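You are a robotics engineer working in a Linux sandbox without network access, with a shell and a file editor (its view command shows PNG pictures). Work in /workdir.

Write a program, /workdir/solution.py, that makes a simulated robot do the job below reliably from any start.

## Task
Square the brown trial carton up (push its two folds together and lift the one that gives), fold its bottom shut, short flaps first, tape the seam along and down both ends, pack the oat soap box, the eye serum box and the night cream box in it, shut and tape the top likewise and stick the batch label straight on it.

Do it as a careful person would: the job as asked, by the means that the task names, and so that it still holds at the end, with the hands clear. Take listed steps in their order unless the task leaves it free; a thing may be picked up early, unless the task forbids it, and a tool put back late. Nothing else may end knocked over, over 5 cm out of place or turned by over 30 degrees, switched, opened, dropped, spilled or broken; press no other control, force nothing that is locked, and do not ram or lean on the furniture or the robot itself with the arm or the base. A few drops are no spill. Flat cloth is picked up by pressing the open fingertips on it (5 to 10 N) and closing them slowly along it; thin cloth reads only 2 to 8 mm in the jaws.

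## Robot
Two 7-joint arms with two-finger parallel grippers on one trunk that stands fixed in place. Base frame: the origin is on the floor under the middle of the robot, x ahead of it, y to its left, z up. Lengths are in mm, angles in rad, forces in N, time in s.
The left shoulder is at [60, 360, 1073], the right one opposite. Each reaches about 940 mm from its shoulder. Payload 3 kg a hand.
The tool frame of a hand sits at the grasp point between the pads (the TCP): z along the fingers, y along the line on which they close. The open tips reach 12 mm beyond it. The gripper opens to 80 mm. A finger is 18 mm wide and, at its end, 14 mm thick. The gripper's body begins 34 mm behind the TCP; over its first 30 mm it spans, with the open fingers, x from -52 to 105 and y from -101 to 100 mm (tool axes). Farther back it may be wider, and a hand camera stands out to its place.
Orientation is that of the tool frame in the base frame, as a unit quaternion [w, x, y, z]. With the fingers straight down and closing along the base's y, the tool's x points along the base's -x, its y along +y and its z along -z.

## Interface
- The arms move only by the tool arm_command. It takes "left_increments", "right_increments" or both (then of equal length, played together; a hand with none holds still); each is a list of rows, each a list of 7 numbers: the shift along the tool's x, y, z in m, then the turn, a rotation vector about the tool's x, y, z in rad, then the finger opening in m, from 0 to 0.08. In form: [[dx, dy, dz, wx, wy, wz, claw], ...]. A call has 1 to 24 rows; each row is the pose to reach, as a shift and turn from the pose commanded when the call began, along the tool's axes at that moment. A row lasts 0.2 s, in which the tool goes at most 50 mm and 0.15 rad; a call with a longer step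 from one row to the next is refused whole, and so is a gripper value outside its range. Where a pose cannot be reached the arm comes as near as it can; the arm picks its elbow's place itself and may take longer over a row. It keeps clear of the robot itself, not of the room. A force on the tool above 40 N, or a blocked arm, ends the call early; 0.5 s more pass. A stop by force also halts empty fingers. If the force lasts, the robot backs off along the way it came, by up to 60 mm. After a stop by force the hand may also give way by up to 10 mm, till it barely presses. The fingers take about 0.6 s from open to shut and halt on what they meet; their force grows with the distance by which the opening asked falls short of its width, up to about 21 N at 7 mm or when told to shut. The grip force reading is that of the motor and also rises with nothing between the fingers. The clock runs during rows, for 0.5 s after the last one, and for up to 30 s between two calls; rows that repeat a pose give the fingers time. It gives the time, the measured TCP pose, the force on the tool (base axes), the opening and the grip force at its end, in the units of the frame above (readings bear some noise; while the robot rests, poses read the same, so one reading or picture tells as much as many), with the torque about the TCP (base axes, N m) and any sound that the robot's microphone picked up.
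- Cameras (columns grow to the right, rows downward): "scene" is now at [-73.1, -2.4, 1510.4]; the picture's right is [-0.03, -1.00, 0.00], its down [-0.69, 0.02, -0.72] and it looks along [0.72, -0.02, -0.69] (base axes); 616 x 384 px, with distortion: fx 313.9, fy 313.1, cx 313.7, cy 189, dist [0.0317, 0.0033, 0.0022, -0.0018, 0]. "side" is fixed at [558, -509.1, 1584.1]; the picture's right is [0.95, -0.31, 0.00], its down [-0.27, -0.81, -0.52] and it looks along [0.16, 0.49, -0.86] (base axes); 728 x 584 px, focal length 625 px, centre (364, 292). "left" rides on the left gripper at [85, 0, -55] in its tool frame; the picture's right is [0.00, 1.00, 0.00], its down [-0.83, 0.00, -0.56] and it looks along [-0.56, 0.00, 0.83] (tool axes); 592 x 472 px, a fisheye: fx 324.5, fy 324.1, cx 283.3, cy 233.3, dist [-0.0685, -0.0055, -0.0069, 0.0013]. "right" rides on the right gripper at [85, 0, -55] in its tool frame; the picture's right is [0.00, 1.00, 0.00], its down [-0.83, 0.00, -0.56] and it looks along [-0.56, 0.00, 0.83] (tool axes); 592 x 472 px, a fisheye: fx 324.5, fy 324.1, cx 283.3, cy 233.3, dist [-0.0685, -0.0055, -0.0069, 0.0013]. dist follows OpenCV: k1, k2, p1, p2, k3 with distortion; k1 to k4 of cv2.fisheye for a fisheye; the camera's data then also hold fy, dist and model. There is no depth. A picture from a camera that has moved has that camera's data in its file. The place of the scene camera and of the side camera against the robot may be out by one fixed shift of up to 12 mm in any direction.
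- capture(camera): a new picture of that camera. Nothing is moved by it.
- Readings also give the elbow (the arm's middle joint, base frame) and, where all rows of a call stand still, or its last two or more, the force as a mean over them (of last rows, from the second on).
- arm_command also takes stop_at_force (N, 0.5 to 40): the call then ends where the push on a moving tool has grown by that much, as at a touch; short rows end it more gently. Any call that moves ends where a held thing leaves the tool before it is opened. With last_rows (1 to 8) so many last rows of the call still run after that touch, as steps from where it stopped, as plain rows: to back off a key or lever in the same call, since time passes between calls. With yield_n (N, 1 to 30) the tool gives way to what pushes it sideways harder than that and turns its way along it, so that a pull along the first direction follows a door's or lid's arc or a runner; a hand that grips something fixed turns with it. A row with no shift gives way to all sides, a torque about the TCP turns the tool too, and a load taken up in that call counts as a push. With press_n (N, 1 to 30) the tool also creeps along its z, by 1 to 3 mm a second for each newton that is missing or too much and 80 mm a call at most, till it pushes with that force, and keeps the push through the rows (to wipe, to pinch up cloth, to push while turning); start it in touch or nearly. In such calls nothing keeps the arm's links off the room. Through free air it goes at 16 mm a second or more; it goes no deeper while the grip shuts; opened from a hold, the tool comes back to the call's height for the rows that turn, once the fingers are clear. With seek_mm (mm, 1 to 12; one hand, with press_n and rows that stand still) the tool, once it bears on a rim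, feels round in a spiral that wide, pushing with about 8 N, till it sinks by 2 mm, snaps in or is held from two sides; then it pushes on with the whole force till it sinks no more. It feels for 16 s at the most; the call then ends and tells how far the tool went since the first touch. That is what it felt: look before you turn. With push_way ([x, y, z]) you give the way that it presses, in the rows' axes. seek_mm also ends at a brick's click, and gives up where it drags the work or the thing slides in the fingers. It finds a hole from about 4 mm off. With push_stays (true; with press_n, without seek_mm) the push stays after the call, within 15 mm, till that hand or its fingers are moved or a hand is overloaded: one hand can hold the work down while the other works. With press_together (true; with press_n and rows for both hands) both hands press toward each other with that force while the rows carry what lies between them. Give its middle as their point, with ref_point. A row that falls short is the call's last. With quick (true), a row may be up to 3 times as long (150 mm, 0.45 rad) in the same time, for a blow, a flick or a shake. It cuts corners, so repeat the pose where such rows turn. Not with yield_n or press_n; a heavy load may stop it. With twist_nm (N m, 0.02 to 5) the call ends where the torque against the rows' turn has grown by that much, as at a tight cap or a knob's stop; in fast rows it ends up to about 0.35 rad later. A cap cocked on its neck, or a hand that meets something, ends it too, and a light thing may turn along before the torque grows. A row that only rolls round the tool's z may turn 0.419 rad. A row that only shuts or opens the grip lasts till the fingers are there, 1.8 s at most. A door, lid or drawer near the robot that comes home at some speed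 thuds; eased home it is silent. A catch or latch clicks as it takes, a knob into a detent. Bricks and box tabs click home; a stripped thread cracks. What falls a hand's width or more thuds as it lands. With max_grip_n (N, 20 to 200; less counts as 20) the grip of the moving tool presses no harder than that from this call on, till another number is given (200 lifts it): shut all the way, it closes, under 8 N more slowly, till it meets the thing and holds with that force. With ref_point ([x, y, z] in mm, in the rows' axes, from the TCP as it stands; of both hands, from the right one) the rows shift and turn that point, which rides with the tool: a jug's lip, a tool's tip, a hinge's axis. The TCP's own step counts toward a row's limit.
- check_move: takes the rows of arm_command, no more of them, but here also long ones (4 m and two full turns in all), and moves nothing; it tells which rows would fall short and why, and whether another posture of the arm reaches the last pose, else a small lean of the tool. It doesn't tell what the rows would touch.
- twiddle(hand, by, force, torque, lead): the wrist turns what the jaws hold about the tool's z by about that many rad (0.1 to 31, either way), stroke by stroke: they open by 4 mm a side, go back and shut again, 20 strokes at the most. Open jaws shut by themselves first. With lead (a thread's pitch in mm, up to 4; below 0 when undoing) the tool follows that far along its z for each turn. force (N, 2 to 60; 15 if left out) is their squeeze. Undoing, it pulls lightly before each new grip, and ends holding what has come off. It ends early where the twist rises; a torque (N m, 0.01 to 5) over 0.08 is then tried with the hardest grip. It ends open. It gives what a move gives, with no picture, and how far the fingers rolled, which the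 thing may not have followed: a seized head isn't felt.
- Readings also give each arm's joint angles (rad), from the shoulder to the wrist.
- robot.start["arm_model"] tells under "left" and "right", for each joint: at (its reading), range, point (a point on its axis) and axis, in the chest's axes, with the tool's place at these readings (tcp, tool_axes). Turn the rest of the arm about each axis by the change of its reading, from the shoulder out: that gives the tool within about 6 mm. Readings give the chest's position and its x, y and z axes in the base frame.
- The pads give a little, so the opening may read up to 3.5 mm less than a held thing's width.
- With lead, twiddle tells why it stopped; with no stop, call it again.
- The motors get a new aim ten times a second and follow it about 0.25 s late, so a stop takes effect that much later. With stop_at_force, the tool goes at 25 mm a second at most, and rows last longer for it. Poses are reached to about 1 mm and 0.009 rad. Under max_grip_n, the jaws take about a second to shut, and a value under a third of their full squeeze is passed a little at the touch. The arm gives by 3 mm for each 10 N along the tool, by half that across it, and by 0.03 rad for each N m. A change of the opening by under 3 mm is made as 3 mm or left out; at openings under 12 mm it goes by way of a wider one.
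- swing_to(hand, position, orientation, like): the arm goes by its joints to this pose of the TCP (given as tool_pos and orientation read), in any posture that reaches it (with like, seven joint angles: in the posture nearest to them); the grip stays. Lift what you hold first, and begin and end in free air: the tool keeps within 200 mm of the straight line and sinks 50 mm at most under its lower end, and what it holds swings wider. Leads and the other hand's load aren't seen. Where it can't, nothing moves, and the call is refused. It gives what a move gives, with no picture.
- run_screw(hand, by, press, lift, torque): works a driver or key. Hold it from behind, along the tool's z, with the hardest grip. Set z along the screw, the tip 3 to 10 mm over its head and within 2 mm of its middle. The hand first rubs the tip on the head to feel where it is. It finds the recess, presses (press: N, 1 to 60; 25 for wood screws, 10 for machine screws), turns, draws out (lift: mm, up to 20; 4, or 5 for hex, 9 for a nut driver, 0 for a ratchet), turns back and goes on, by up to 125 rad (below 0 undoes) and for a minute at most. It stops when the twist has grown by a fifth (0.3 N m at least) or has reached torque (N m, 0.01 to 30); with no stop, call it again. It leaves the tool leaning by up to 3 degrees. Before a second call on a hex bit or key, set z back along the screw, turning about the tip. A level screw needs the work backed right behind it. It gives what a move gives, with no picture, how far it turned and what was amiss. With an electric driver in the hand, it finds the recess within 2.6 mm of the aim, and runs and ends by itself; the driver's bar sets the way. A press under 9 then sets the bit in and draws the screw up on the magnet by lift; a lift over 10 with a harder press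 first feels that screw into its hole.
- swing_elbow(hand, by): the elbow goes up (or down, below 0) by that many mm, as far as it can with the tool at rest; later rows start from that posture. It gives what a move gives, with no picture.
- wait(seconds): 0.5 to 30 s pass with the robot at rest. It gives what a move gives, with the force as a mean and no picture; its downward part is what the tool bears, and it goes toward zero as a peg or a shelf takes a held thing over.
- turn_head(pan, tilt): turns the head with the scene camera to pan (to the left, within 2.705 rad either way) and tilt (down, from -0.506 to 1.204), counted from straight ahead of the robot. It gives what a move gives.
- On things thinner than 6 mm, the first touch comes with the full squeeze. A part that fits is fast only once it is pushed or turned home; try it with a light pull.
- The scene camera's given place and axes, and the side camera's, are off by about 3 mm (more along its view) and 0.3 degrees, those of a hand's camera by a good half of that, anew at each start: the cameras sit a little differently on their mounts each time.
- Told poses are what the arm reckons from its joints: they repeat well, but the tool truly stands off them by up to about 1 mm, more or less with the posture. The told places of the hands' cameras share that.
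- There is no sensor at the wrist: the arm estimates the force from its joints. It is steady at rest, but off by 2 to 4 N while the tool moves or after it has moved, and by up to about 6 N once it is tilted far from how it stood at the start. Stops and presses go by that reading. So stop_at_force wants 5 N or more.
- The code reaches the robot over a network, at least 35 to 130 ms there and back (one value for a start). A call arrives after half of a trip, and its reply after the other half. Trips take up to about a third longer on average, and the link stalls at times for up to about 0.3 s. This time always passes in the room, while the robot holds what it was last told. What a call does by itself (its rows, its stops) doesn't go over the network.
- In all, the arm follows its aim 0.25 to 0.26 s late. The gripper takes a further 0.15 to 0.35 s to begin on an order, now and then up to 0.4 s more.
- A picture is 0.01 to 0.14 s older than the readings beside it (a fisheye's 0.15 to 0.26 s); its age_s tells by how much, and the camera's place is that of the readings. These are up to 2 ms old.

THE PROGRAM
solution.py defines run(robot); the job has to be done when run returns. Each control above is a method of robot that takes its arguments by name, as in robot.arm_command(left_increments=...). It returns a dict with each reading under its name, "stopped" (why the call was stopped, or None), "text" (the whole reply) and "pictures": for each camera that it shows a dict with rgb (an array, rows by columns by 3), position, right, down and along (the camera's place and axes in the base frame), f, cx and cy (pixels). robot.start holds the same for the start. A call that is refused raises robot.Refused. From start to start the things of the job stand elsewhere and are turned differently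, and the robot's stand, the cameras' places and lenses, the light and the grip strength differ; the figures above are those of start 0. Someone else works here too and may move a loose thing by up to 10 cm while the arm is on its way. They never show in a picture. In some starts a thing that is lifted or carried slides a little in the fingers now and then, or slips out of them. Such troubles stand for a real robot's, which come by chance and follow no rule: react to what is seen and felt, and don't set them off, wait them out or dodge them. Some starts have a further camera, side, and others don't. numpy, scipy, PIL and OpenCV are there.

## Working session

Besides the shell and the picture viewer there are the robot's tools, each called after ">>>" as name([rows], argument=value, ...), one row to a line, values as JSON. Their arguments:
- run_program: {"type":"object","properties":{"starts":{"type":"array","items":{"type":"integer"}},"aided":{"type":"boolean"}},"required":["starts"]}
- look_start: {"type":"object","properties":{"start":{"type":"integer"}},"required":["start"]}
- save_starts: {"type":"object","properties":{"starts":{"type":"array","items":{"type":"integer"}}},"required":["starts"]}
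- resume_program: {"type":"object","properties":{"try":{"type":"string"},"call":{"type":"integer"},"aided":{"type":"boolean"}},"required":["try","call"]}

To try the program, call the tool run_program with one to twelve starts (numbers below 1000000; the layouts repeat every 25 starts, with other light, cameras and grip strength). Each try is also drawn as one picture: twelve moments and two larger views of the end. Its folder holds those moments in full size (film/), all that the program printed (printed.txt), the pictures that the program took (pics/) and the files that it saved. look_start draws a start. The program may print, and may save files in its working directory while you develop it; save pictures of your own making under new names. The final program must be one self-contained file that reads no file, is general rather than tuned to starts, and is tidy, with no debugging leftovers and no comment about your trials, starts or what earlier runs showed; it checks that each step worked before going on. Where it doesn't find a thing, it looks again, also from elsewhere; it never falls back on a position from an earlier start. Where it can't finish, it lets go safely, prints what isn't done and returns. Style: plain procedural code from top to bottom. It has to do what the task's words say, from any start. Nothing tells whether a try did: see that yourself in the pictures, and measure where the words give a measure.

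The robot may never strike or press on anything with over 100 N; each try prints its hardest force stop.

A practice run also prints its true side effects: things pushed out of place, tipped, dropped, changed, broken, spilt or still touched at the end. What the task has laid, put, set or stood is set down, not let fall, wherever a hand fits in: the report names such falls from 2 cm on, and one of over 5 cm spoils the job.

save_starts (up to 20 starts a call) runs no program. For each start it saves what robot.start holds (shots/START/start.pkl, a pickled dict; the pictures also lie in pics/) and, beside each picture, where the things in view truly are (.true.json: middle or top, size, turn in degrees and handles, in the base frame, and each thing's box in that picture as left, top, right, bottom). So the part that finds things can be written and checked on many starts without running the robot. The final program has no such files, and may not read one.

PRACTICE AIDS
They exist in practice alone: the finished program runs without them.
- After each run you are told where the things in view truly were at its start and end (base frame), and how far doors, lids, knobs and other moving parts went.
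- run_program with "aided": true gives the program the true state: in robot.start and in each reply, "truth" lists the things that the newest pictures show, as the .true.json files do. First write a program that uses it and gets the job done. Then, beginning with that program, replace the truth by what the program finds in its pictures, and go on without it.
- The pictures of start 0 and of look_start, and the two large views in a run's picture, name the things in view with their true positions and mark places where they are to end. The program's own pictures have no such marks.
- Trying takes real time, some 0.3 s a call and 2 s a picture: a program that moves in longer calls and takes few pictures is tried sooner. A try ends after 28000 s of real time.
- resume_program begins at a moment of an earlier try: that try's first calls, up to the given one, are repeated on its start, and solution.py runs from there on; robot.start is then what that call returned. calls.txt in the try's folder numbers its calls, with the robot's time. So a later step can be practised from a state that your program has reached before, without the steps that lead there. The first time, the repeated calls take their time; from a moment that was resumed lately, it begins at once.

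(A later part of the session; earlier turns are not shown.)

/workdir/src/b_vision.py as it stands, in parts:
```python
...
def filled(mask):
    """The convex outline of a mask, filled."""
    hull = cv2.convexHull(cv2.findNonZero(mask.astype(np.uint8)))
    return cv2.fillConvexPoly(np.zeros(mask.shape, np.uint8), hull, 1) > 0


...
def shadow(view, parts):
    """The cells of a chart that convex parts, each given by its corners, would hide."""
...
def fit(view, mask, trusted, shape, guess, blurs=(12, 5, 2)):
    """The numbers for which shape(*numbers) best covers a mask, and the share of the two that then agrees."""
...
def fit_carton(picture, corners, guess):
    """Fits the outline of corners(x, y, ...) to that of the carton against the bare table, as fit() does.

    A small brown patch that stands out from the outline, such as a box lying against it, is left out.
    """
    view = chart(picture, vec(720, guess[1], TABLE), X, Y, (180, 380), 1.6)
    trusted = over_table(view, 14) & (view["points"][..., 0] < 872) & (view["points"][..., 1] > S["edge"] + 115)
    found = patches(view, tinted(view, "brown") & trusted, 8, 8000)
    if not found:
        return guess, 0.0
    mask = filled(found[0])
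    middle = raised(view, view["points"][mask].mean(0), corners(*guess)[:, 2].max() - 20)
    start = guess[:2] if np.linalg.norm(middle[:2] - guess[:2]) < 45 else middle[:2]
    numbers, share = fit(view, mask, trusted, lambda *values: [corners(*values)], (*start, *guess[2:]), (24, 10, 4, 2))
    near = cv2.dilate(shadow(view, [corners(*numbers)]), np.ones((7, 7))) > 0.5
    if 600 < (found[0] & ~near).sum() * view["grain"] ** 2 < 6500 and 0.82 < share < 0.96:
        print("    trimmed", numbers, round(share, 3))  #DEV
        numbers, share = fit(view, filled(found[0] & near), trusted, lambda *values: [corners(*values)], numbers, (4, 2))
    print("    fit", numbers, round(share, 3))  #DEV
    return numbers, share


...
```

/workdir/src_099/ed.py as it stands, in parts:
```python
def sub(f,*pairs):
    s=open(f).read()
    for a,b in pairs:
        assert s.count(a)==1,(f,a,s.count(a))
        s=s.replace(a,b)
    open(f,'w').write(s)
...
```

```bash
cd /workdir/src && PYTHONPATH=. python3 - <<'E'
from ed import *
sub('b_vision.py',('''    numbers, share = fit(view, mask, trusted, lambda *values: [corners(*values)], (*start, *guess[2:]), (24, 10, 4, 2))
    near = cv2.dilate(shadow(view, [corners(*numbers)]), np.ones((7, 7))) > 0.5
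''','''
    def parts(*values):
        return [corners(*values)]

    numbers, share = fit(view, mask, trusted, parts, (*start, *guess[2:]), (24, 10, 4, 2))
    near = cv2.dilate(shadow(view, parts(*numbers)), np.ones((7, 7))) > 0.5
'''),('fit(view, filled(found[0] & near), trusted, lambda *values: [corners(*values)], numbers, (4, 2))','fit(view, filled(found[0] & near), trusted, parts, numbers, (4, 2))'))
E
./mk.py final && python3 lint.py && PEEK=0 ./mk.py dev '' && sed -n 303,360p b_vision.py; cat c_boxes.py z_run.py
```

```text
unused set()
long []
1813 lines


def locate_gun(picture):
    """Where the tape gun's handle is to be taken, its azimuth toward the roll and whether it is overturned; or None.

    The blue hub shows to the left of the blue handle's line; of an overturned gun, a part of it shows to the right.
    """
    view = chart(picture, vec(750, S["edge"] + 900, TABLE + 50), X, Y, (260, 380), 1.25)
    parts = [filled(part) for part in patches(view, tinted(view, "blue"), 4, 400)[:5]]
    for hub, handle in itertools.permutations(parts, 2):
        p, q = view["points"][hub].mean(0), view["points"][handle].mean(0)
        _, (a, b), slant = cv2.minAreaRect(cv2.findNonZero(handle.astype(np.uint8)))
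        aside = wrap(azimuth(p - q) - slant - 90 * (a < b), 180)
        slender = max(a, b) > max(1.6 * min(a, b), 90 / view["grain"])
        if slender and 100 < np.linalg.norm(p - q) < 175 and abs(aside) < 32:
            yaw, overturned = azimuth(p - q) - aside, aside < -8
            guess = *(q + 40 * heading(yaw))[:2], yaw
            if overturned:
                bare = view["seen"] & ((view["points"] - q) @ heading(yaw) < 30)
                (x, y, yaw), share = fit(view, handle, bare, lambda *at: [gun_handle(*at, TABLE + 6)], guess, (5, 2))
            else:
                (x, y, yaw), share = fit(view, hub | handle, view["seen"], handle_and_hub, guess, (5, 2))
            print("    gun", vec(x, y, yaw), round(share, 2), overturned, true("blue tape gun"))  #DEV
            if share > (0.75 if overturned else 0.6):
                return vec(x, y, TABLE), yaw, overturned
    return None


def label_in(view, way):
    """The middle of the label in a level chart and the azimuth of its blue end, which is roughly way; or None."""
    for part in patches(view, tinted(view, "white"), 0, 2000)[:4]:
        outline = cv2.findContours(part.astype(np.uint8), cv2.RETR_EXTERNAL, cv2.CHAIN_APPROX_SIMPLE)[0]
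        solid = cv2.drawContours(np.zeros(part.shape, np.uint8), outline, -1, 1, -1)
        mask = cv2.morphologyEx(solid, cv2.MORPH_OPEN, cv2.getStructuringElement(cv2.MORPH_ELLIPSE, (13, 13))) > 0
        if mask.any():
            _, (a, b), slant = cv2.minAreaRect(cv2.findNonZero(mask.astype(np.uint8)))
            *middle, z = view["points"][filled(mask)].mean(0)
            (x, y, yaw), share = fit(view, filled(mask), view["seen"], lambda *at: [block(*at, (100, 76, 0), z)],
                                     (*middle, way + wrap(slant + 90 * (a < b) - way, 180)), (4, 2))
            print("    white", vec(x, y, yaw), round(share, 2), true("batch label"))  #DEV
            if share > 0.85:
                return vec(x, y, z) + 7 * heading(yaw), yaw
    return None


def locate_label(picture):
    """The middle of the label on its feeder and the azimuth from its free end inward; None if it does not show."""
    return label_in(chart(picture, vec(700, S["edge"] + 870, FEEDER_TOP), X, Y, (220, 220), 1.0), 0.0)


# ---------------------------------------------------------------- the three boxes

def survey():
    """Finds the table's edges and, roughly, the boxes."""
    rest(*HANDS)
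    S["last"] = S["robot"].turn_head(pan=0.0, tilt=0.8)
    picture = snapshot("scene")
    S["front"], S["edge"] = table_edges(picture)
    need(480 < S["front"] < 680 and S["edge"] < -250, "the table's edges were not found")
    print("   table", S["front"], S["edge"])  #DEV
    for name, (_, size) in BOXES.items():
        near = spot_box(picture, name)
        if near is not None:
            S["boxes"][name] = level(near, TABLE), 0.0, size


def note_box(picture, name, near):
    box = locate_box(picture, name, near)
    if box is not None:
        S["boxes"][name] = box
    print("    box", name, box and (box[0][:2], round(box[1]), box[2][1]), "true", true(name))  #DEV
    return box


def find_box(name):
    """Looks for a box where it was last, then where the head sees it, then all over the table's right part."""
    sweep = [vec(x, S["edge"] + y, TABLE) for y in (120, 300, 480) for x in (660, 820)]
    for near in [S["boxes"].get(name, [None])[0], "head", *sweep]:
        if isinstance(near, str):
            rest("right")
            near = spot_box(snapshot("scene"), name)
        if near is not None and note_box(look_down("right", near, S["clear"]), name, near):
            return S["boxes"][name]
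    raise RuntimeError(f"the {name} was not found")


def other_boxes(name):
    carton = [(*S["carton"], (LENGTH, WIDTH + 100, 178))] if "carton" in S else []
    return [box for other, box in S["boxes"].items() if other != name] + carton


def opening_for(box):
    return min(80.0, box[2][1] + 24)


def clearance(name, pose):
    """The room that the open right hand has at a pose, to the table and to the other boxes."""
    points = hand_points(pose, opening_for(S["boxes"][name]))
    return min(room(points, other_boxes(name)), 2 * (points[:, 2].min() - TABLE))


def grasps(name):
    """Ways to take a box across its width, the handiest first, as (pose, the same pose with the pads upright)."""
    p, yaw, size = S["boxes"][name]
    found = []
    for way, tilt, aside, off in itertools.product(yaw + np.arange(0, 360, 90 if size[0] == size[1] else 180),
                                                   range(-40, 31, 10), range(-18, 19, 6), (0, -0.25, 0.25)):
        at = p + UP * (size[2] - 9 + 0.1 * abs(tilt)) + heading(way) * off * size[0]
        pose = at, turned(heading(way), aside) @ facing(way, tilt)
        if can_take("right", pose) and can_take("right", drawn_back(pose, 110)):
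            spare = clearance(name, pose)
            cost = abs(tilt) / 4 + abs(aside) + 24 * abs(off) + abs(roll_of("right", pose)[0]) / 30
            found += [(cost + 3 * max(0, 12 - spare), pose, (at, facing(way, tilt)))] * int(spare > 2)
    return [(pose, upright) for _, pose, upright in sorted(found, key=lambda entry: entry[0])]


def holds_box(name):
    return abs(gap("right") - S["boxes"][name][2][1] + 1.5) < 4.5


def take_box(name, choose):
    """Picks a box up with the grasp that choose() names. Returns what choose() planned, or None if it failed."""
    box = S["boxes"][name]
    for _ in range(3):
        plan = choose(name)
        if plan is None:
            return None
        travel("right", drawn_back(plan[0], 110), S["clear"], claw=opening_for(box))
        before, box = box, note_box(snapshot("right"), name, box[0])
        if box is None:
            return None
        if np.linalg.norm(box[0] - before[0]) < 15 and abs(wrap(box[1] - before[1], 90)) < 10:
            break
    plan = choose(name)
    if plan is None:
        return None
    travel("right", drawn_back(plan[0], 60), 0, step=20)
    if not feel("right", plan[0][0], 7):
        attempt({"right": [plan[0]]}, claw=box[2][1] - 7)
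        if holds_box(name) and not attempt({"right": [(plan[0][0] + 48 * UP, plan[0][1])]}, step=12):
            if holds_box(name):
                print("    grip", S["last"]["right_gripper_force"])  #DEV
                S["held"]["right"] = name, plan[0]
                return plan
    release_box(name)
    return None


def release_box(name):
    S["held"]["right"] = None
    move("right", claw=opening_for(S["boxes"][name]))
    move("right", drawn_back(S["aim"]["right"], 110)[0], step=25)


def outward(p):
    """The azimuth from the right shoulder to a place. A hand that tilts along it need not spin its wrist."""
    return azimuth(p - shoulder("right"))


def own_places(name):
    """Where a box is to wait, in a row along the table's right edge."""
    return [vec(S["front"] + PARKED[name] + more, S["edge"] + 62, TABLE) for more in (0, 8, -8)]


def spare_places(name):
    """Places beside that row, those with the most room first."""
    places = [vec(S["front"] + x, S["edge"] + y, TABLE) for x in range(80, 221, 35) for y in (160, 200, 240)]
    return sorted(places, key=lambda place: -room(place[None] + 20 * UP, other_boxes(name)))


def parked(name):
    p, yaw, size = S["boxes"][name]
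    askew = wrap(yaw - outward(p), 90 if size[0] == size[1] else 180)
    return np.abs(p - own_places(name)[0]).max() < 16 and abs(askew) < 15


def parking(name, places):
    """A grasp for a box, the pose that sets it down at the first of these places that will do, and that place."""
    p, yaw, size = S["boxes"][name]
    body = lattice(-size[0] / 2, size[0] / 2, -size[1] / 2, size[1] / 2, 0, size[2])
    ways = grasps(name)
    for place in places:
        for pose, (at, upright) in ways if room(body + place, other_boxes(name)) > 10 else []:
            way = azimuth(upright[:, 0])
            for turn in (turned(UP, outward(place) + 180 - way), turned(UP, outward(place) - way)):
                put = place + turn @ (at - p), turn @ upright
                if can_take("right", put) and clearance(name, put) > 8:
                    return pose, put, place
    return None


def pull_box(name):
    """Presses the fingertips on a box and draws it toward the shoulder."""
    p, yaw, size = S["boxes"][name]
    out = heading(outward(p))
    top, r = by_tip(p + 14 * out + UP * (size[2] + 6), facing(outward(p), -40))
    travel("right", drawn_in("right", (top + 50 * UP, r)), S["clear"], claw=0)
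    if feel("right", top - 8 * UP):
        low = S["aim"]["right"][0] - 4 * UP
        attempt({"right": [(low, r), (low - 80 * out, r)]}, step=8)
        S["boxes"][name] = p - 80 * out, yaw, size
    shift("right", 90 * UP, step=20)


def too_far(name):
    return np.linalg.norm((S["boxes"][name][0] - shoulder("right"))[:2]) > 760 and not grasps(name)


def move_box(name, places):
    """Moves a box to one of these places, and notes where it then lies."""
    if too_far(name):
        pull_box(name)
        find_box(name)
    plan = take_box(name, lambda name: parking(name, places))
    if plan:
        _, put, place = plan
        print("    park", name, plan[0][0], "lean", plan[0][1][:, 2] * 57, "->", place)  #DEV
        if not attempt({"right": route("right", (put[0] + 15 * UP, put[1]), put[0][2] + 48)}, step=25):
            attempt({"right": [(put[0] - 2 * UP, put[1])]}, step=5, stop_at_force=6)
            S["boxes"][name] = place, outward(place), S["boxes"][name][2]
        release_box(name)
    if not note_box(snapshot("right"), name, S["boxes"][name][0]):
        find_box(name)


def free_box(name):
    """Moves a box to a spare place, and before it the box next to it where that is in the hand's way."""
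    others = sorted(set(S["boxes"]) - {name}, key=lambda other: room(S["boxes"][name][0][None], [S["boxes"][other]]))
    if others and not too_far(name) and not parking(name, spare_places(name)):
        move_box(others[0], spare_places(others[0]))
    move_box(name, spare_places(name))


def park_boxes():
    """Sets the boxes aside, so that the carton has room."""
    for name in BOXES:
        find_box(name)
    for k in range(14):
        waiting = sorted((name for name in BOXES if not parked(name)), key=lambda name: S["boxes"][name][0][1])
        if not waiting:
            return rest("right")
        name = next((name for name in waiting if parking(name, own_places(name))), None)
        if name:
            move_box(name, own_places(name))
        else:
            free_box(waiting[k % len(waiting)])
    raise RuntimeError("the boxes could not be set aside")


# ---------------------------------------------------------------- the job

def begin(robot):
    S.update(robot=robot, last=robot.start, chest=vec(*robot.start["chest position"]), sounds=[], boxes={}, clear=940.0)
    S.update({"camera error": np.zeros(3), "held": dict.fromkeys(HANDS)})
    S["aim"] = {hand: measured(hand) for hand in HANDS}
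    S["claw"] = dict.fromkeys(HANDS, 80.0)


def stand_back():
    """Lets go of the carton, puts back the gun or a box that a hand carries and takes the hands out of the way."""
    if S["held"]["left"] == "gun" and gap("left") < 15:
        S["held"]["left"] = None
    if S["held"]["right"] and not holds_box(S["held"]["right"][0]):
        S["held"]["right"] = None
    if S["held"]["left"] == "gun":
        lay_gun_down()
    for hand in HANDS:
        p, r = S["aim"][hand]
        if not S["held"][hand]:
            attempt({hand: [(p, r)]}, claw=max(S["claw"][hand], 16))
        p = p - 25 * r[:, 2] * (r[2, 2] > -0.5 and not S["held"][hand])
        attempt({hand: [(p, r), (level(p, max(p[2] + 70, 1010)), r)]}, step=15)
    if S["held"]["right"]:
        name, (p, r) = S["held"]["right"]
        travel("right", (p + 40 * UP, r), 975, step=25)
        feel("right", p)
        release_box(name)
    rest(*HANDS)


def persist(step, *values):
    """Does a step; where it fails, the hands stand back and it is begun again, five times in all."""
    for tries_left in range(4, -1, -1):
        try:
            return step(*values)
        except (RuntimeError, S["robot"].Refused) as trouble:
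            print("    TROUBLE", step.__name__, trouble, D["n"]); peek("trouble")  #DEV
            if STRICT: raise KeyError  #DEV
            if not tries_left:
                raise
            stand_back()


def give_up():
    """Lets go of everything and takes the hands clear, as far as that can be done."""
    try:
        stand_back()
        if S["held"]["left"] == "label":
            put_label_back()
            rest("left")
    except (RuntimeError, S["robot"].Refused) as trouble:
        print(f"The hands could not be taken clear: {trouble}.")


def run(robot):
    begin(robot)
    steps = [("find the table", survey),
             ("set the boxes aside", park_boxes),
             ("square the carton", square_carton),
             ("turn it bottom up", turn_bottom_up),
             ("open out its bottom", open_out, BOTTOM_UP),
             ("fold the bottom shut", fold_flaps, BOTTOM_UP),
             ("tape the bottom", tape_shut, BOTTOM_UP),
             ("slide the carton clear", place_in_the_open, BOTTOM_UP),
             ("turn it upright", turn_upright),
             ("open out its top", open_out, UPRIGHT),
             *[(f"pack the {name}", pack, name) for name in STOWED],
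             ("fold the top shut", fold_flaps, UPRIGHT),
             ("tape the top", tape_shut, UPRIGHT),
             ("slide the carton clear", place_in_the_open, UPRIGHT),
             ("lay the label on", lay_label, UPRIGHT + 1.5),
             ("press the label down", press_label, UPRIGHT + 1.5),
             ("put the tape gun back", return_gun),
             ("take the hands clear", rest, *HANDS)]
    for done, (_, step, *values) in enumerate(steps):
        if not FIRST <= done < LAST: continue  #DEV
        mark(f"s{done}"); print(f"STEP {done} {_} @{D['n']} t={S['last']['time_s']:.0f}")  #DEV
        try:
            persist(step, *values)
        except (RuntimeError, robot.Refused) as trouble:
            print(f"Stopped: {trouble}. Not done: {', '.join(what for what, *_ in steps[done:])}.")
            return give_up()
    print("The carton is packed, taped and labelled.")
```

>>> run_program(starts=[412,414,421,422,400,401,403,405,409,411,420,423], aided=true)

```text
start 412: the program ran to its end; ended at 1494 s after 669 calls; force stops 0; side effects: none; picture: runs/105_start412/film.png
truly, at the start (base frame, mm): oat soap box middle [674.0, -72.0, 745.0], turned 146.0 degrees; brown trial carton inside top [679.0, 267.0, 808.0], turned -100.0 degrees; eye serum box middle [587.0, -73.0, 747.0], turned -93.0 degrees; night cream box middle [644.0, -243.0, 750.0], turned -134.0 degrees; batch label middle [757.0, 457.0, 805.0], turned -93.0 degrees; brown trial carton right bottom flap middle [606.0, 92.0, 734.0], turned to -0.0 degrees (shut 90.0, open 0.0); brown trial carton back bottom flap middle [608.0, 128.0, 741.0], turned to 0.0 degrees (shut 90.0, open 0.0); brown trial carton right wall middle [690.0, 77.0, 734.0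], turned to 2.0 degrees (shut 90.0, open 0.0); brown trial carton left bottom flap middle [645.0, 309.0, 738.0], turned to 0.0 degrees (shut 90.0, open 0.0); brown trial carton back wall middle [696.0, 112.0, 741.0], turned to 178.0 degrees (shut 90.0, open 0.0); brown trial carton front bottom flap middle [635.0, 275.0, 732.0], turned to 0.0 degrees (shut 90.0, open 0.0); brown trial carton left wall middle [729.0, 294.0, 738.0], turned to 2.0 degrees (shut 90.0, open 0.0); label feeder middle [783.0, 456.0, 767.0], turned -93.0 degrees; brown trial carton right top flap middle [773.0, 62.0, 734.0], turned to -0.0 degrees (shut 90.0, open 0.0); brown trial carton back top flap middle [783.0, 96.0, 741.0], turned to 0.0 degrees (shut 90.0, open 0.0); brown trial carton left top flap middle [813.0, 278.0, 738.0], turned to 0.0 degrees (shut 90.0, open 0.0)
truly, at the end (base frame, mm): brown trial carton middle [784.0, 0.0, 782.0], turned -91.0 degrees; oat soap box middle [676.0, -2.0, 748.0], turned -180.0 degrees; brown trial carton inside top [707.0, 1.0, 738.0], turned -91.0 degrees; eye serum box middle [687.0, 0.0, 786.0], turned 0.0 degrees; night cream box middle [750.0, -1.0, 753.0], turned -180.0 degrees; batch label middle [675.0, 4.0, 835.0], turned 179.0 degrees; label feeder middle [783.0, 456.0, 767.0], turned -93.0 degrees
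truly, parts that move: brown trial carton right bottom flap turns from 90 (shut) to 0 (open) degrees: -0 at the start, -0 to 152.2 on the way, 89.7 at the end; brown trial carton back bottom flap turns from 90 (shut) to 0 (open) degrees: 0 at the start, -75.6 to 90.3 on the way, 90 at the end; brown trial carton right wall turns from 90 (shut) to 0 (open) degrees: 2 at the start, 2 to 135 on the way, 88.5 at the end; brown trial carton left bottom flap turns from 90 (shut) to 0 (open) degrees: 0 at the start, 0 to 151.9 on the way, 89.7 at the end; brown trial carton back wall turns from 90 (shut) to 0 (open) degrees: 178 at the start, 45 to 178 on the way, 91.5 at the end; brown trial carton front bottom flap turns from 90 (shut) to 0 (open) degrees: 0 at the start, -75.3 to 90.3 on the way, 90 at the end; brown trial carton left wall turns from 90 (shut) to 0 (open) degrees: 2 at the start, 2 to 135 on the way, 88.5 at the end; brown trial carton right top flap turns from 90 (shut) to 0 (open) degrees: -0 at the start, -0 to 153.3 on the way, 89.9 at the end
The carton is packed, taped and labelled.
END @669 t=1493.6 real=1321

start 414: the program ran to its end; ended at 1510 s after 661 calls; force stops 0; side effects: none; picture: runs/105_start414/film.png
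truly, at the start (base frame, mm): oat soap box middle [766.0, -399.0, 745.0], turned -45.0 degrees; brown trial carton inside top [655.0, 87.0, 808.0], turned -84.0 degrees; eye serum box middle [888.0, -244.0, 747.0], turned 36.0 degrees; night cream box middle [671.0, -263.0, 750.0], turned -152.0 degrees; batch label middle [713.0, 311.0, 805.0], turned -93.0 degrees; brown trial carton left bottom flap middle [611.0, 118.0, 738.0], turned to 0.0 degrees (shut 90.0, open 0.0); brown trial carton front bottom flap middle [611.0, 82.0, 732.0], turned to 0.0 degrees (shut 90.0, open 0.0); brown trial carton left wall middle [696.0, 127.0, 738.0], turned to 2.0 degrees (shut 90.0, open 0.0); label feeder middle [739.0, 310.0, 767.0], turned -93.0 degrees; brown trial carton right bottom flap middle [634.0, -101.0, 734.0], turned to -0.0 degrees (shut 90.0, open 0.0); brown trial carton back bottom flap middle [627.0, -67.0, 741.0], turned to 0.0 degrees (shut 90.0, open 0.0); brown trial carton left top flap middle [780.0, 136.0, 738.0], turned to 0.0 degrees (shut 90.0, open 0.0); brown trial carton front top flap middle [788.0, 101.0, 732.0], turned to 0.0 degrees (shut 90.0, open 0.0); brown trial carton right wall middle [719.0, -92.0, 734.0], turned to 2.0 degrees (shut 90.0, open 0.0); brown trial carton back wall middle [715.0, -57.0, 741.0], turned to 178.0 degrees (shut 90.0, open 0.0); brown trial carton back top flap middle [803.0, -48.0, 741.0], turned to 0.0 degrees (shut 90.0, open 0.0)
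truly, at the end (base frame, mm): brown trial carton middle [784.0, -28.0, 782.0], turned -91.0 degrees; oat soap box middle [676.0, -27.0, 748.0], turned -180.0 degrees; brown trial carton inside top [708.0, -26.0, 738.0], turned -91.0 degrees; eye serum box middle [686.0, -27.0, 786.0], turned -180.0 degrees; night cream box middle [751.0, -26.0, 753.0], turned -180.0 degrees; batch label middle [675.0, -24.0, 835.0], turned 179.0 degrees; label feeder middle [739.0, 310.0, 767.0], turned -93.0 degrees
truly, parts that move: brown trial carton left bottom flap turns from 90 (shut) to 0 (open) degrees: 0 at the start, 0 to 149.1 on the way, 89.7 at the end; brown trial carton front bottom flap turns from 90 (shut) to 0 (open) degrees: 0 at the start, -75.6 to 90.3 on the way, 90 at the end; brown trial carton left wall turns from 90 (shut) to 0 (open) degrees: 2 at the start, 2 to 135 on the way, 88.9 at the end; brown trial carton right bottom flap turns from 90 (shut) to 0 (open) degrees: -0 at the start, -0 to 154.5 on the way, 89.7 at the end; brown trial carton back bottom flap turns from 90 (shut) to 0 (open) degrees: 0 at the start, -75.5 to 90.4 on the way, 90 at the end; brown trial carton left top flap turns from 90 (shut) to 0 (open) degrees: 0 at the start, 0 to 152.1 on the way, 89.9 at the end; brown trial carton front top flap turns from 90 (shut) to 0 (open) degrees: 0 at the start, -74.7 to 90.3 on the way, 90.2 at the end; brown trial carton right wall turns from 90 (shut) to 0 (open) degrees: 2 at the start, 2 to 135 on the way, 88.9 at the end
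The carton is packed, taped and labelled.
END @661 t=1509.5 real=1333

start 421: the program ran to its end; ended at 1599 s after 705 calls; force stops 0; side effects: none; picture: runs/105_start421/film.png
truly, at the start (base frame, mm): oat soap box middle [614.0, -282.0, 745.0], turned 171.0 degrees; brown trial carton inside top [690.0, 105.0, 808.0], turned -90.0 degrees; eye serum box middle [643.0, -421.0, 747.0], turned 178.0 degrees; night cream box middle [766.0, -235.0, 750.0], turned 35.0 degrees; batch label middle [675.0, 315.0, 805.0], turned -90.0 degrees; brown trial carton left bottom flap middle [650.0, 140.0, 738.0], turned to 0.0 degrees (shut 90.0, open 0.0); label feeder middle [701.0, 315.0, 767.0], turned -90.0 degrees; brown trial carton front bottom flap middle [646.0, 105.0, 732.0], turned to 0.0 degrees (shut 90.0, open 0.0); brown trial carton right bottom flap middle [650.0, -80.0, 734.0], turned to -0.0 degrees (shut 90.0, open 0.0); brown trial carton left wall middle [735.0, 140.0, 738.0], turned to 2.0 degrees (shut 90.0, open 0.0); brown trial carton back bottom flap middle [646.0, -45.0, 741.0], turned to 0.0 degrees (shut 90.0, open 0.0); brown trial carton right wall middle [735.0, -80.0, 734.0], turned to 2.0 degrees (shut 90.0, open 0.0); brown trial carton left top flap middle [820.0, 140.0, 738.0], turned to 0.0 degrees (shut 90.0, open 0.0); brown trial carton back wall middle [735.0, -45.0, 741.0], turned to 178.0 degrees (shut 90.0, open 0.0); brown trial carton front top flap middle [824.0, 105.0, 732.0], turned to 0.0 degrees (shut 90.0, open 0.0); brown trial carton right top flap middle [820.0, -80.0, 734.0], turned to -0.0 degrees (shut 90.0, open 0.0)
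truly, at the end (base frame, mm): brown trial carton middle [782.0, -28.0, 782.0], turned -91.0 degrees; oat soap box middle [673.0, -29.0, 748.0], turned 0.0 degrees; brown trial carton inside top [706.0, -26.0, 738.0], turned -91.0 degrees; eye serum box middle [684.0, -29.0, 786.0], turned 0.0 degrees; night cream box middle [751.0, -29.0, 754.0], turned 0.0 degrees; batch label middle [673.0, -25.0, 835.0], turned 179.0 degrees; label feeder middle [701.0, 315.0, 767.0], turned -90.0 degrees; blue tape gun middle [761.0, 476.0, 759.0], turned 11.0 degrees
truly, parts that move: brown trial carton left bottom flap turns from 90 (shut) to 0 (open) degrees: 0 at the start, 0 to 152.1 on the way, 89.7 at the end; brown trial carton front bottom flap turns from 90 (shut) to 0 (open) degrees: 0 at the start, -76.2 to 90.3 on the way, 90 at the end; brown trial carton right bottom flap turns from 90 (shut) to 0 (open) degrees: -0 at the start, -0 to 151.7 on the way, 89.7 at the end; brown trial carton left wall turns from 90 (shut) to 0 (open) degrees: 2 at the start, 2 to 135 on the way, 88.4 at the end; brown trial carton back bottom flap turns from 90 (shut) to 0 (open) degrees: 0 at the start, -75 to 90.3 on the way, 90 at the end; brown trial carton right wall turns from 90 (shut) to 0 (open) degrees: 2 at the start, 2 to 135 on the way, 88.4 at the end; brown trial carton left top flap turns from 90 (shut) to 0 (open) degrees: 0 at the start, 0 to 150.1 on the way, 89.9 at the end; brown trial carton back wall turns from 90 (shut) to 0 (open) degrees: 178 at the start, 45 to 178 on the way, 91.6 at the end
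The carton is packed, taped and labelled.
END @705 t=1599.1 real=1390

start 422: the program ran to its end; ended at 1560 s after 694 calls; force stops 0; side effects: none; picture: runs/105_start422/film.png
truly, at the start (base frame, mm): brown trial carton middle [715.0, 129.0, 732.0], turned -94.0 degrees; oat soap box middle [689.0, -330.0, 745.0], turned -150.0 degrees; brown trial carton inside top [671.0, 132.0, 808.0], turned -94.0 degrees; eye serum box middle [912.0, -115.0, 747.0], turned -17.0 degrees; night cream box middle [750.0, -194.0, 750.0], turned -76.0 degrees; batch label middle [759.0, 347.0, 805.0], turned -81.0 degrees; brown trial carton right bottom flap middle [618.0, -50.0, 734.0], turned to -0.0 degrees (shut 90.0, open 0.0); brown trial carton left bottom flap middle [633.0, 170.0, 738.0], turned to 0.0 degrees (shut 90.0, open 0.0); brown trial carton back bottom flap middle [616.0, -14.0, 741.0], turned to 0.0 degrees (shut 90.0, open 0.0); label feeder middle [785.0, 351.0, 767.0], turned -81.0 degrees; brown trial carton front bottom flap middle [627.0, 135.0, 732.0], turned to 0.0 degrees (shut 90.0, open 0.0); brown trial carton right wall middle [702.0, -56.0, 734.0], turned to 2.0 degrees (shut 90.0, open 0.0); brown trial carton left wall middle [718.0, 164.0, 738.0], turned to 2.0 degrees (shut 90.0, open 0.0); brown trial carton back wall middle [705.0, -21.0, 741.0], turned to 178.0 degrees (shut 90.0, open 0.0); brown trial carton left top flap middle [803.0, 158.0, 738.0], turned to 0.0 degrees (shut 90.0, open 0.0); brown trial carton right top flap middle [787.0, -62.0, 734.0], turned to -0.0 degrees (shut 90.0, open 0.0)
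truly, at the end (base frame, mm): brown trial carton middle [782.0, -1.0, 782.0], turned -91.0 degrees; oat soap box middle [674.0, -1.0, 748.0], turned 1.0 degrees; brown trial carton inside top [706.0, -1.0, 738.0], turned -91.0 degrees; eye serum box middle [686.0, -1.0, 786.0], turned -179.0 degrees; night cream box middle [747.0, 0.0, 753.0], turned -89.0 degrees; batch label middle [673.0, 2.0, 835.0], turned 180.0 degrees; label feeder middle [785.0, 351.0, 767.0], turned -81.0 degrees
truly, parts that move: brown trial carton right bottom flap turns from 90 (shut) to 0 (open) degrees: -0 at the start, -0 to 151.8 on the way, 89.7 at the end; brown trial carton left bottom flap turns from 90 (shut) to 0 (open) degrees: 0 at the start, 0 to 147.8 on the way, 89.7 at the end; brown trial carton back bottom flap turns from 90 (shut) to 0 (open) degrees: 0 at the start, -74.1 to 90.3 on the way, 90 at the end; brown trial carton front bottom flap turns from 90 (shut) to 0 (open) degrees: 0 at the start, -77.1 to 90.3 on the way, 90 at the end; brown trial carton right wall turns from 90 (shut) to 0 (open) degrees: 2 at the start, 2 to 135 on the way, 89.6 at the end; brown trial carton left wall turns from 90 (shut) to 0 (open) degrees: 2 at the start, 2 to 135 on the way, 89.6 at the end; brown trial carton back wall turns from 90 (shut) to 0 (open) degrees: 178 at the start, 45 to 178 on the way, 90.4 at the end; brown trial carton left top flap turns from 90 (shut) to 0 (open) degrees: 0 at the start, 0 to 147.9 on the way, 89.9 at the end
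The carton is packed, taped and labelled.
END @694 t=1559.9 real=1362

start 400: the program ran to its end; ended at 1529 s after 679 calls; force stops 1, the hardest at 47 N; side effects: none; picture: runs/105_start400/film.png
truly, at the start (base frame, mm): oat soap box middle [609.0, -346.0, 745.0], turned 164.0 degrees; brown trial carton inside top [690.0, 105.0, 808.0], turned -90.0 degrees; eye serum box middle [826.0, -206.0, 747.0], turned -142.0 degrees; night cream box middle [751.0, -374.0, 750.0], turned -60.0 degrees; batch label middle [675.0, 315.0, 805.0], turned -90.0 degrees; label feeder middle [701.0, 315.0, 767.0], turned -90.0 degrees; brown trial carton left bottom flap middle [650.0, 140.0, 738.0], turned to 0.0 degrees (shut 90.0, open 0.0); brown trial carton left wall middle [735.0, 140.0, 738.0], turned to 2.0 degrees (shut 90.0, open 0.0); brown trial carton front bottom flap middle [646.0, 105.0, 732.0], turned to 0.0 degrees (shut 90.0, open 0.0); brown trial carton right bottom flap middle [650.0, -80.0, 734.0], turned to -0.0 degrees (shut 90.0, open 0.0); brown trial carton back bottom flap middle [646.0, -45.0, 741.0], turned to 0.0 degrees (shut 90.0, open 0.0); brown trial carton right wall middle [735.0, -80.0, 734.0], turned to 2.0 degrees (shut 90.0, open 0.0); brown trial carton left top flap middle [820.0, 140.0, 738.0], turned to 0.0 degrees (shut 90.0, open 0.0); brown trial carton front top flap middle [824.0, 105.0, 732.0], turned to 0.0 degrees (shut 90.0, open 0.0); brown trial carton back wall middle [735.0, -45.0, 741.0], turned to 178.0 degrees (shut 90.0, open 0.0); brown trial carton right top flap middle [820.0, -80.0, 734.0], turned to -0.0 degrees (shut 90.0, open 0.0)
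truly, at the end (base frame, mm): brown trial carton middle [782.0, -24.0, 782.0], turned -91.0 degrees; oat soap box middle [677.0, -19.0, 748.0], turned -1.0 degrees; brown trial carton inside top [706.0, -22.0, 738.0], turned -91.0 degrees; eye serum box middle [693.0, -18.0, 797.0], turned -1.0 degrees; night cream box middle [748.0, -19.0, 765.0], turned -91.0 degrees; batch label middle [675.0, -17.0, 835.0], turned 179.0 degrees; label feeder middle [701.0, 315.0, 767.0], turned -90.0 degrees; blue tape gun middle [762.0, 476.0, 759.0], turned 10.0 degrees
truly, parts that move: brown trial carton left bottom flap turns from 90 (shut) to 0 (open) degrees: 0 at the start, 0 to 150.8 on the way, 89.7 at the end; brown trial carton left wall turns from 90 (shut) to 0 (open) degrees: 2 at the start, 2 to 135 on the way, 88.6 at the end; brown trial carton front bottom flap turns from 90 (shut) to 0 (open) degrees: 0 at the start, -76.5 to 90.3 on the way, 90 at the end; brown trial carton right bottom flap turns from 90 (shut) to 0 (open) degrees: -0 at the start, -0 to 153.5 on the way, 89.7 at the end; brown trial carton back bottom flap turns from 90 (shut) to 0 (open) degrees: 0 at the start, -75 to 90.3 on the way, 90 at the end; brown trial carton right wall turns from 90 (shut) to 0 (open) degrees: 2 at the start, 2 to 92.4 on the way, 88.6 at the end; brown trial carton left top flap turns from 90 (shut) to 0 (open) degrees: 0 at the start, -0.1 to 152.7 on the way, 89.9 at the end; brown trial carton front top flap turns from 90 (shut) to 0 (open) degrees: 0 at the start, -74.8 to 90.3 on the way, 89.6 at the end
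The carton is packed, taped and labelled.
END @679 t=1529.3 real=1376

start 401: the program ran to its end; ended at 288 s after 151 calls; force stops 4, the hardest at 42 N; side effects: none; picture: runs/105_start401/film.png
truly, at the start (base frame, mm): brown trial carton middle [677.0, 213.0, 732.0], turned -71.0 degrees; oat soap box middle [753.0, -102.0, 745.0], turned 145.0 degrees; brown trial carton inside top [635.0, 199.0, 808.0], turned -71.0 degrees; eye serum box middle [587.0, -90.0, 747.0], turned -91.0 degrees; night cream box middle [623.0, -197.0, 750.0], turned 135.0 degrees; batch label middle [651.0, 448.0, 805.0], turned -82.0 degrees; brown trial carton left bottom flap middle [585.0, 220.0, 738.0], turned to 0.0 degrees (shut 90.0, open 0.0); brown trial carton right bottom flap middle [656.0, 11.0, 734.0], turned to -0.0 degrees (shut 90.0, open 0.0); brown trial carton front bottom flap middle [593.0, 185.0, 732.0], turned to 0.0 degrees (shut 90.0, open 0.0); brown trial carton back bottom flap middle [641.0, 43.0, 741.0], turned to 0.0 degrees (shut 90.0, open 0.0); brown trial carton left wall middle [666.0, 247.0, 738.0], turned to 2.0 degrees (shut 90.0, open 0.0); label feeder middle [677.0, 452.0, 767.0], turned -82.0 degrees; brown trial carton back wall middle [725.0, 71.0, 741.0], turned to 178.0 degrees (shut 90.0, open 0.0); brown trial carton left top flap middle [746.0, 274.0, 738.0], turned to 0.0 degrees (shut 90.0, open 0.0)
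truly, at the end (base frame, mm): brown trial carton middle [700.0, 3.0, 732.0], turned -90.0 degrees; oat soap box middle [613.0, -348.0, 745.0], turned 1.0 degrees; brown trial carton inside top [655.0, 3.0, 808.0], turned -90.0 degrees; eye serum box middle [811.0, -348.0, 747.0], turned -179.0 degrees; night cream box middle [709.0, -298.0, 750.0], turned 90.0 degrees; batch label middle [651.0, 448.0, 805.0], turned -82.0 degrees; label feeder middle [677.0, 452.0, 767.0], turned -82.0 degrees; brown trial carton right bottom flap middle [614.0, -182.0, 734.0], turned to -0.0 degrees (shut 90.0, open 0.0)
truly, parts that move: brown trial carton left bottom flap turns from 90 (shut) to 0 (open) degrees: 0 at the start, 0 to 0 on the way, 0 at the end; brown trial carton right bottom flap turns from 90 (shut) to 0 (open) degrees: -0 at the start, -0 to -0 on the way, -0 at the end; brown trial carton front bottom flap turns from 90 (shut) to 0 (open) degrees: 0 at the start, 0 to 0 on the way, 0 at the end; brown trial carton back bottom flap turns from 90 (shut) to 0 (open) degrees: 0 at the start, 0 to 0 on the way, 0 at the end; brown trial carton left wall turns from 90 (shut) to 0 (open) degrees: 2 at the start, 2 to 2 on the way, 2 at the end; brown trial carton back wall turns from 90 (shut) to 0 (open) degrees: 178 at the start, 178 to 178 on the way, 178 at the end; brown trial carton left top flap turns from 90 (shut) to 0 (open) degrees: 0 at the start, 0 to 0 on the way, 0 at the end; brown trial carton back top flap turns from 90 (shut) to 0 (open) degrees: 0 at the start, 0 to 0 on the way, 0 at the end
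Stopped: a move was stopped (stopped in row 4 (right hand): the force on the tool passed its limit at 40 N (the readings are from after the stop); the commanded pose is now the measured one). Not doneEND @151 t=287.8 real=214

start 403: the program ran to its end; ended at 1505 s after 676 calls; force stops 0; side effects: none; picture: runs/105_start403/film.png
truly, at the start (base frame, mm): brown trial carton middle [722.0, 140.0, 732.0], turned -88.0 degrees; oat soap box middle [664.0, -316.0, 745.0], turned 43.0 degrees; brown trial carton inside top [677.0, 139.0, 808.0], turned -88.0 degrees; eye serum box middle [795.0, -206.0, 747.0], turned 50.0 degrees; night cream box middle [770.0, -316.0, 750.0], turned -54.0 degrees; batch label middle [725.0, 349.0, 805.0], turned -87.0 degrees; brown trial carton right bottom flap middle [642.0, -47.0, 734.0], turned to -0.0 degrees (shut 90.0, open 0.0); brown trial carton back bottom flap middle [637.0, -12.0, 741.0], turned to 0.0 degrees (shut 90.0, open 0.0); label feeder middle [751.0, 350.0, 767.0], turned -87.0 degrees; brown trial carton left bottom flap middle [636.0, 173.0, 738.0], turned to 0.0 degrees (shut 90.0, open 0.0); brown trial carton right wall middle [727.0, -45.0, 734.0], turned to 2.0 degrees (shut 90.0, open 0.0); brown trial carton front bottom flap middle [633.0, 138.0, 732.0], turned to 0.0 degrees (shut 90.0, open 0.0); brown trial carton back wall middle [726.0, -10.0, 741.0], turned to 178.0 degrees (shut 90.0, open 0.0); brown trial carton left wall middle [721.0, 175.0, 738.0], turned to 2.0 degrees (shut 90.0, open 0.0); brown trial carton right top flap middle [812.0, -42.0, 734.0], turned to -0.0 degrees (shut 90.0, open 0.0); brown trial carton back top flap middle [815.0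, -7.0, 741.0], turned to 0.0 degrees (shut 90.0, open 0.0)
truly, at the end (base frame, mm): brown trial carton middle [784.0, 1.0, 782.0], turned -91.0 degrees; oat soap box middle [676.0, 0.0, 748.0], turned -180.0 degrees; brown trial carton inside top [707.0, 2.0, 738.0], turned -91.0 degrees; eye serum box middle [687.0, 1.0, 786.0], turned -179.0 degrees; night cream box middle [751.0, 1.0, 753.0], turned -89.0 degrees; batch label middle [677.0, 2.0, 835.0], turned -180.0 degrees; label feeder middle [751.0, 350.0, 767.0], turned -87.0 degrees
truly, parts that move: brown trial carton right bottom flap turns from 90 (shut) to 0 (open) degrees: -0 at the start, -0 to 155.6 on the way, 89.7 at the end; brown trial carton back bottom flap turns from 90 (shut) to 0 (open) degrees: 0 at the start, -74.9 to 90.4 on the way, 90 at the end; brown trial carton left bottom flap turns from 90 (shut) to 0 (open) degrees: 0 at the start, 0 to 149.1 on the way, 89.7 at the end; brown trial carton right wall turns from 90 (shut) to 0 (open) degrees: 2 at the start, 2 to 135 on the way, 88.6 at the end; brown trial carton front bottom flap turns from 90 (shut) to 0 (open) degrees: 0 at the start, -77.7 to 90.3 on the way, 90 at the end; brown trial carton back wall turns from 90 (shut) to 0 (open) degrees: 178 at the start, 45 to 178 on the way, 91.4 at the end; brown trial carton left wall turns from 90 (shut) to 0 (open) degrees: 2 at the start, 2 to 135 on the way, 88.6 at the end; brown trial carton right top flap turns from 90 (shut) to 0 (open) degrees: -0 at the start, -0 to 153 on the way, 89.9 at the end
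The carton is packed, taped and labelled.
END @676 t=1505.1 real=1326

start 405: the program ran to its end; ended at 1493 s after 667 calls; force stops 0; side effects: none; picture: runs/105_start405/film.png
truly, at the start (base frame, mm): brown trial carton middle [682.0, 85.0, 732.0], turned -76.0 degrees; oat soap box middle [796.0, -222.0, 745.0], turned 121.0 degrees; brown trial carton inside top [639.0, 75.0, 808.0], turned -76.0 degrees; eye serum box middle [794.0, -347.0, 747.0], turned -157.0 degrees; night cream box middle [609.0, -287.0, 750.0], turned 179.0 degrees; batch label middle [678.0, 305.0, 805.0], turned -94.0 degrees; brown trial carton left bottom flap middle [592.0, 100.0, 738.0], turned to 0.0 degrees (shut 90.0, open 0.0); label feeder middle [704.0, 303.0, 767.0], turned -94.0 degrees; brown trial carton left wall middle [674.0, 119.0, 738.0], turned to 2.0 degrees (shut 90.0, open 0.0); brown trial carton front bottom flap middle [596.0, 65.0, 732.0], turned to 0.0 degrees (shut 90.0, open 0.0); brown trial carton left top flap middle [757.0, 139.0, 738.0], turned to 0.0 degrees (shut 90.0, open 0.0); brown trial carton front top flap middle [769.0, 106.0, 732.0], turned to 0.0 degrees (shut 90.0, open 0.0); brown trial carton back bottom flap middle [631.0, -81.0, 741.0], turned to 0.0 degrees (shut 90.0, open 0.0); blue tape gun middle [764.0, 469.0, 759.0], turned 10.0 degrees
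truly, at the end (base frame, mm): brown trial carton middle [782.0, -39.0, 782.0], turned -91.0 degrees; oat soap box middle [674.0, -39.0, 748.0], turned 180.0 degrees; brown trial carton inside top [706.0, -38.0, 738.0], turned -91.0 degrees; eye serum box middle [686.0, -40.0, 786.0], turned 0.0 degrees; night cream box middle [750.0, -39.0, 754.0], turned 90.0 degrees; batch label middle [674.0, -37.0, 835.0], turned 179.0 degrees; label feeder middle [704.0, 303.0, 767.0], turned -94.0 degrees; blue tape gun middle [762.0, 474.0, 759.0], turned 10.0 degrees; brown trial carton right top flap middle [703.0, -113.0, 829.0], turned to 89.9 degrees (shut 90.0, open 0.0); brown trial carton right wall middle [703.0, -151.0, 782.0], turned to 88.6 degrees (shut 90.0, open 0.0)
truly, parts that move: brown trial carton left bottom flap turns from 90 (shut) to 0 (open) degrees: 0 at the start, 0 to 151.2 on the way, 89.7 at the end; brown trial carton left wall turns from 90 (shut) to 0 (open) degrees: 2 at the start, 2 to 135 on the way, 88.6 at the end; brown trial carton front bottom flap turns from 90 (shut) to 0 (open) degrees: 0 at the start, -76 to 90.3 on the way, 90 at the end; brown trial carton left top flap turns from 90 (shut) to 0 (open) degrees: 0 at the start, 0 to 148.9 on the way, 89.9 at the end; brown trial carton front top flap turns from 90 (shut) to 0 (open) degrees: 0 at the start, -74.4 to 90.3 on the way, 90.3 at the end; brown trial carton back bottom flap turns from 90 (shut) to 0 (open) degrees: 0 at the start, -75.2 to 90.3 on the way, 90 at the end; brown trial carton right wall turns from 90 (shut) to 0 (open) degrees: 2 at the start, 2 to 135 on the way, 88.6 at the end; brown trial carton right top flap turns from 90 (shut) to 0 (open) degrees: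 -0 at the start, -0 to 152.1 on the way, 89.9 at the end
The carton is packed, taped and labelled.
END @667 t=1493.1 real=1338

start 409: the program ran to its end; ended at 1592 s after 723 calls; force stops 0; side effects: none; picture: runs/105_start409/film.png
truly, at the start (base frame, mm): brown trial carton middle [682.0, 62.0, 732.0], turned -86.0 degrees; oat soap box middle [732.0, -362.0, 745.0], turned 148.0 degrees; brown trial carton inside top [638.0, 59.0, 808.0], turned -86.0 degrees; eye serum box middle [864.0, -295.0, 747.0], turned 161.0 degrees; night cream box middle [681.0, -264.0, 750.0], turned -44.0 degrees; batch label middle [720.0, 308.0, 805.0], turned -101.0 degrees; brown trial carton right bottom flap middle [611.0, -129.0, 734.0], turned to -0.0 degrees (shut 90.0, open 0.0); brown trial carton back bottom flap middle [605.0, -94.0, 741.0], turned to 0.0 degrees (shut 90.0, open 0.0); brown trial carton right wall middle [696.0, -122.0, 734.0], turned to 2.0 degrees (shut 90.0, open 0.0); label feeder middle [745.0, 303.0, 767.0], turned -101.0 degrees; brown trial carton back wall middle [693.0, -87.0, 741.0], turned to 178.0 degrees (shut 90.0, open 0.0); brown trial carton left wall middle [680.0, 97.0, 738.0], turned to 2.0 degrees (shut 90.0, open 0.0); brown trial carton left bottom flap middle [595.0, 91.0, 738.0], turned to 0.0 degrees (shut 90.0, open 0.0); brown trial carton right top flap middle [781.0, -116.0, 734.0], turned to -0.0 degrees (shut 90.0, open 0.0); brown trial carton back top flap middle [782.0, -81.0, 741.0], turned to 0.0 degrees (shut 90.0, open 0.0); brown trial carton left top flap middle [764.0, 104.0, 738.0], turned to 0.0 degrees (shut 90.0, open 0.0)
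truly, at the end (base frame, mm): brown trial carton middle [785.0, -37.0, 782.0], turned -91.0 degrees; oat soap box middle [677.0, -36.0, 748.0], turned 0.0 degrees; brown trial carton inside top [708.0, -35.0, 738.0], turned -91.0 degrees; eye serum box middle [689.0, -36.0, 786.0], turned 0.0 degrees; night cream box middle [752.0, -36.0, 753.0], turned -90.0 degrees; batch label middle [677.0, -37.0, 835.0], turned 180.0 degrees; label feeder middle [745.0, 303.0, 767.0], turned -101.0 degrees; brown trial carton right top flap middle [707.0, -110.0, 829.0], turned to 89.9 degrees (shut 90.0, open 0.0)
truly, parts that move: brown trial carton right bottom flap turns from 90 (shut) to 0 (open) degrees: -0 at the start, -0 to 153.6 on the way, 89.7 at the end; brown trial carton back bottom flap turns from 90 (shut) to 0 (open) degrees: 0 at the start, -75.2 to 90.3 on the way, 90 at the end; brown trial carton right wall turns from 90 (shut) to 0 (open) degrees: 2 at the start, 2 to 135 on the way, 89.2 at the end; brown trial carton back wall turns from 90 (shut) to 0 (open) degrees: 178 at the start, 45 to 178 on the way, 90.8 at the end; brown trial carton left wall turns from 90 (shut) to 0 (open) degrees: 2 at the start, 2 to 135 on the way, 89.2 at the end; brown trial carton left bottom flap turns from 90 (shut) to 0 (open) degrees: 0 at the start, 0 to 148.3 on the way, 89.7 at the end; brown trial carton right top flap turns from 90 (shut) to 0 (open) degrees: -0 at the start, -0 to 149.7 on the way, 89.9 at the end; brown trial carton back top flap turns from 90 (shut) to 0 (open) degrees: 0 at the start, -74.9 to 90.3 on the way, 90.2 at the end
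The carton is packed, taped and labelled.
END @723 t=1591.5 real=1399

start 411: the program ran to its end; ended at 1504 s after 686 calls; force stops 0; side effects: none; picture: runs/105_start411/film.png
truly, at the start (base frame, mm): brown trial carton middle [735.0, 305.0, 732.0], turned -90.0 degrees; oat soap box middle [692.0, -212.0, 745.0], turned 38.0 degrees; brown trial carton inside top [690.0, 305.0, 808.0], turned -90.0 degrees; eye serum box middle [817.0, -70.0, 747.0], turned 119.0 degrees; night cream box middle [639.0, -77.0, 750.0], turned 87.0 degrees; batch label middle [675.0, 515.0, 805.0], turned -90.0 degrees; brown trial carton left bottom flap middle [650.0, 340.0, 738.0], turned to 0.0 degrees (shut 90.0, open 0.0); brown trial carton front bottom flap middle [646.0, 305.0, 732.0], turned to 0.0 degrees (shut 90.0, open 0.0); brown trial carton right bottom flap middle [650.0, 120.0, 734.0], turned to -0.0 degrees (shut 90.0, open 0.0); label feeder middle [701.0, 515.0, 767.0], turned -90.0 degrees; brown trial carton left wall middle [735.0, 340.0, 738.0], turned to 2.0 degrees (shut 90.0, open 0.0); brown trial carton back bottom flap middle [646.0, 155.0, 741.0], turned to 0.0 degrees (shut 90.0, open 0.0); brown trial carton right wall middle [735.0, 120.0, 734.0], turned to 2.0 degrees (shut 90.0, open 0.0); brown trial carton back wall middle [735.0, 155.0, 741.0], turned to 178.0 degrees (shut 90.0, open 0.0)
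truly, at the end (base frame, mm): brown trial carton middle [785.0, 35.0, 782.0], turned -92.0 degrees; oat soap box middle [676.0, 37.0, 748.0], turned 179.0 degrees; brown trial carton inside top [709.0, 38.0, 738.0], turned -92.0 degrees; eye serum box middle [686.0, 37.0, 786.0], turned 180.0 degrees; night cream box middle [754.0, 37.0, 753.0], turned 0.0 degrees; batch label middle [677.0, 37.0, 835.0], turned 179.0 degrees; label feeder middle [701.0, 515.0, 767.0], turned -90.0 degrees; brown trial carton left top flap middle [711.0, 110.0, 829.0], turned to 89.9 degrees (shut 90.0, open 0.0)
truly, parts that move: brown trial carton left bottom flap turns from 90 (shut) to 0 (open) degrees: 0 at the start, 0 to 150 on the way, 89.7 at the end; brown trial carton front bottom flap turns from 90 (shut) to 0 (open) degrees: 0 at the start, -76.1 to 90.3 on the way, 90 at the end; brown trial carton right bottom flap turns from 90 (shut) to 0 (open) degrees: -0 at the start, -0 to 153.1 on the way, 89.7 at the end; brown trial carton left wall turns from 90 (shut) to 0 (open) degrees: 2 at the start, 2 to 135 on the way, 88.7 at the end; brown trial carton back bottom flap turns from 90 (shut) to 0 (open) degrees: 0 at the start, -74.8 to 90.3 on the way, 90 at the end; brown trial carton right wall turns from 90 (shut) to 0 (open) degrees: 2 at the start, 2 to 135 on the way, 88.7 at the end; brown trial carton back wall turns from 90 (shut) to 0 (open) degrees: 178 at the start, 45 to 178 on the way, 91.3 at the end; brown trial carton back top flap turns from 90 (shut) to 0 (open) degrees: 0 at the start, -75.9 to 90.3 on the way, 90.2 at the end
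The carton is packed, taped and labelled.
END @686 t=1503.9 real=1327

start 420: the program ran to its end; ended at 1660 s after 725 calls; force stops 0; side effects: none; picture: runs/105_start420/film.png
truly, at the start (base frame, mm): brown trial carton middle [654.0, 301.0, 732.0], turned -81.0 degrees; oat soap box middle [682.0, -10.0, 745.0], turned -157.0 degrees; brown trial carton inside top [610.0, 294.0, 808.0], turned -81.0 degrees; eye serum box middle [864.0, -2.0, 747.0], turned -134.0 degrees; night cream box middle [713.0, -260.0, 750.0], turned -39.0 degrees; batch label middle [652.0, 507.0, 805.0], turned -88.0 degrees; brown trial carton left bottom flap middle [565.0, 323.0, 738.0], turned to 0.0 degrees (shut 90.0, open 0.0); brown trial carton front bottom flap middle [567.0, 288.0, 732.0], turned to 0.0 degrees (shut 90.0, open 0.0); brown trial carton left wall middle [649.0, 336.0, 738.0], turned to 2.0 degrees (shut 90.0, open 0.0); brown trial carton right bottom flap middle [598.0, 105.0, 734.0], turned to -0.0 degrees (shut 90.0, open 0.0); brown trial carton back bottom flap middle [589.0, 140.0, 741.0], turned to 0.0 degrees (shut 90.0, open 0.0); label feeder middle [678.0, 508.0, 767.0], turned -88.0 degrees; brown trial carton right wall middle [682.0, 118.0, 734.0], turned to 2.0 degrees (shut 90.0, open 0.0); brown trial carton left top flap middle [733.0, 349.0, 738.0], turned to 0.0 degrees (shut 90.0, open 0.0); brown trial carton back wall middle [677.0, 153.0, 741.0], turned to 178.0 degrees (shut 90.0, open 0.0); brown trial carton front top flap middle [742.0, 314.0, 732.0], turned to 0.0 degrees (shut 90.0, open 0.0)
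truly, at the end (base frame, mm): brown trial carton middle [784.0, 21.0, 782.0], turned -91.0 degrees; oat soap box middle [676.0, 20.0, 748.0], turned 0.0 degrees; brown trial carton inside top [708.0, 22.0, 738.0], turned -91.0 degrees; eye serum box middle [688.0, 21.0, 786.0], turned -180.0 degrees; night cream box middle [752.0, 20.0, 754.0], turned -89.0 degrees; batch label middle [674.0, 26.0, 835.0], turned 180.0 degrees; label feeder middle [678.0, 508.0, 767.0], turned -88.0 degrees
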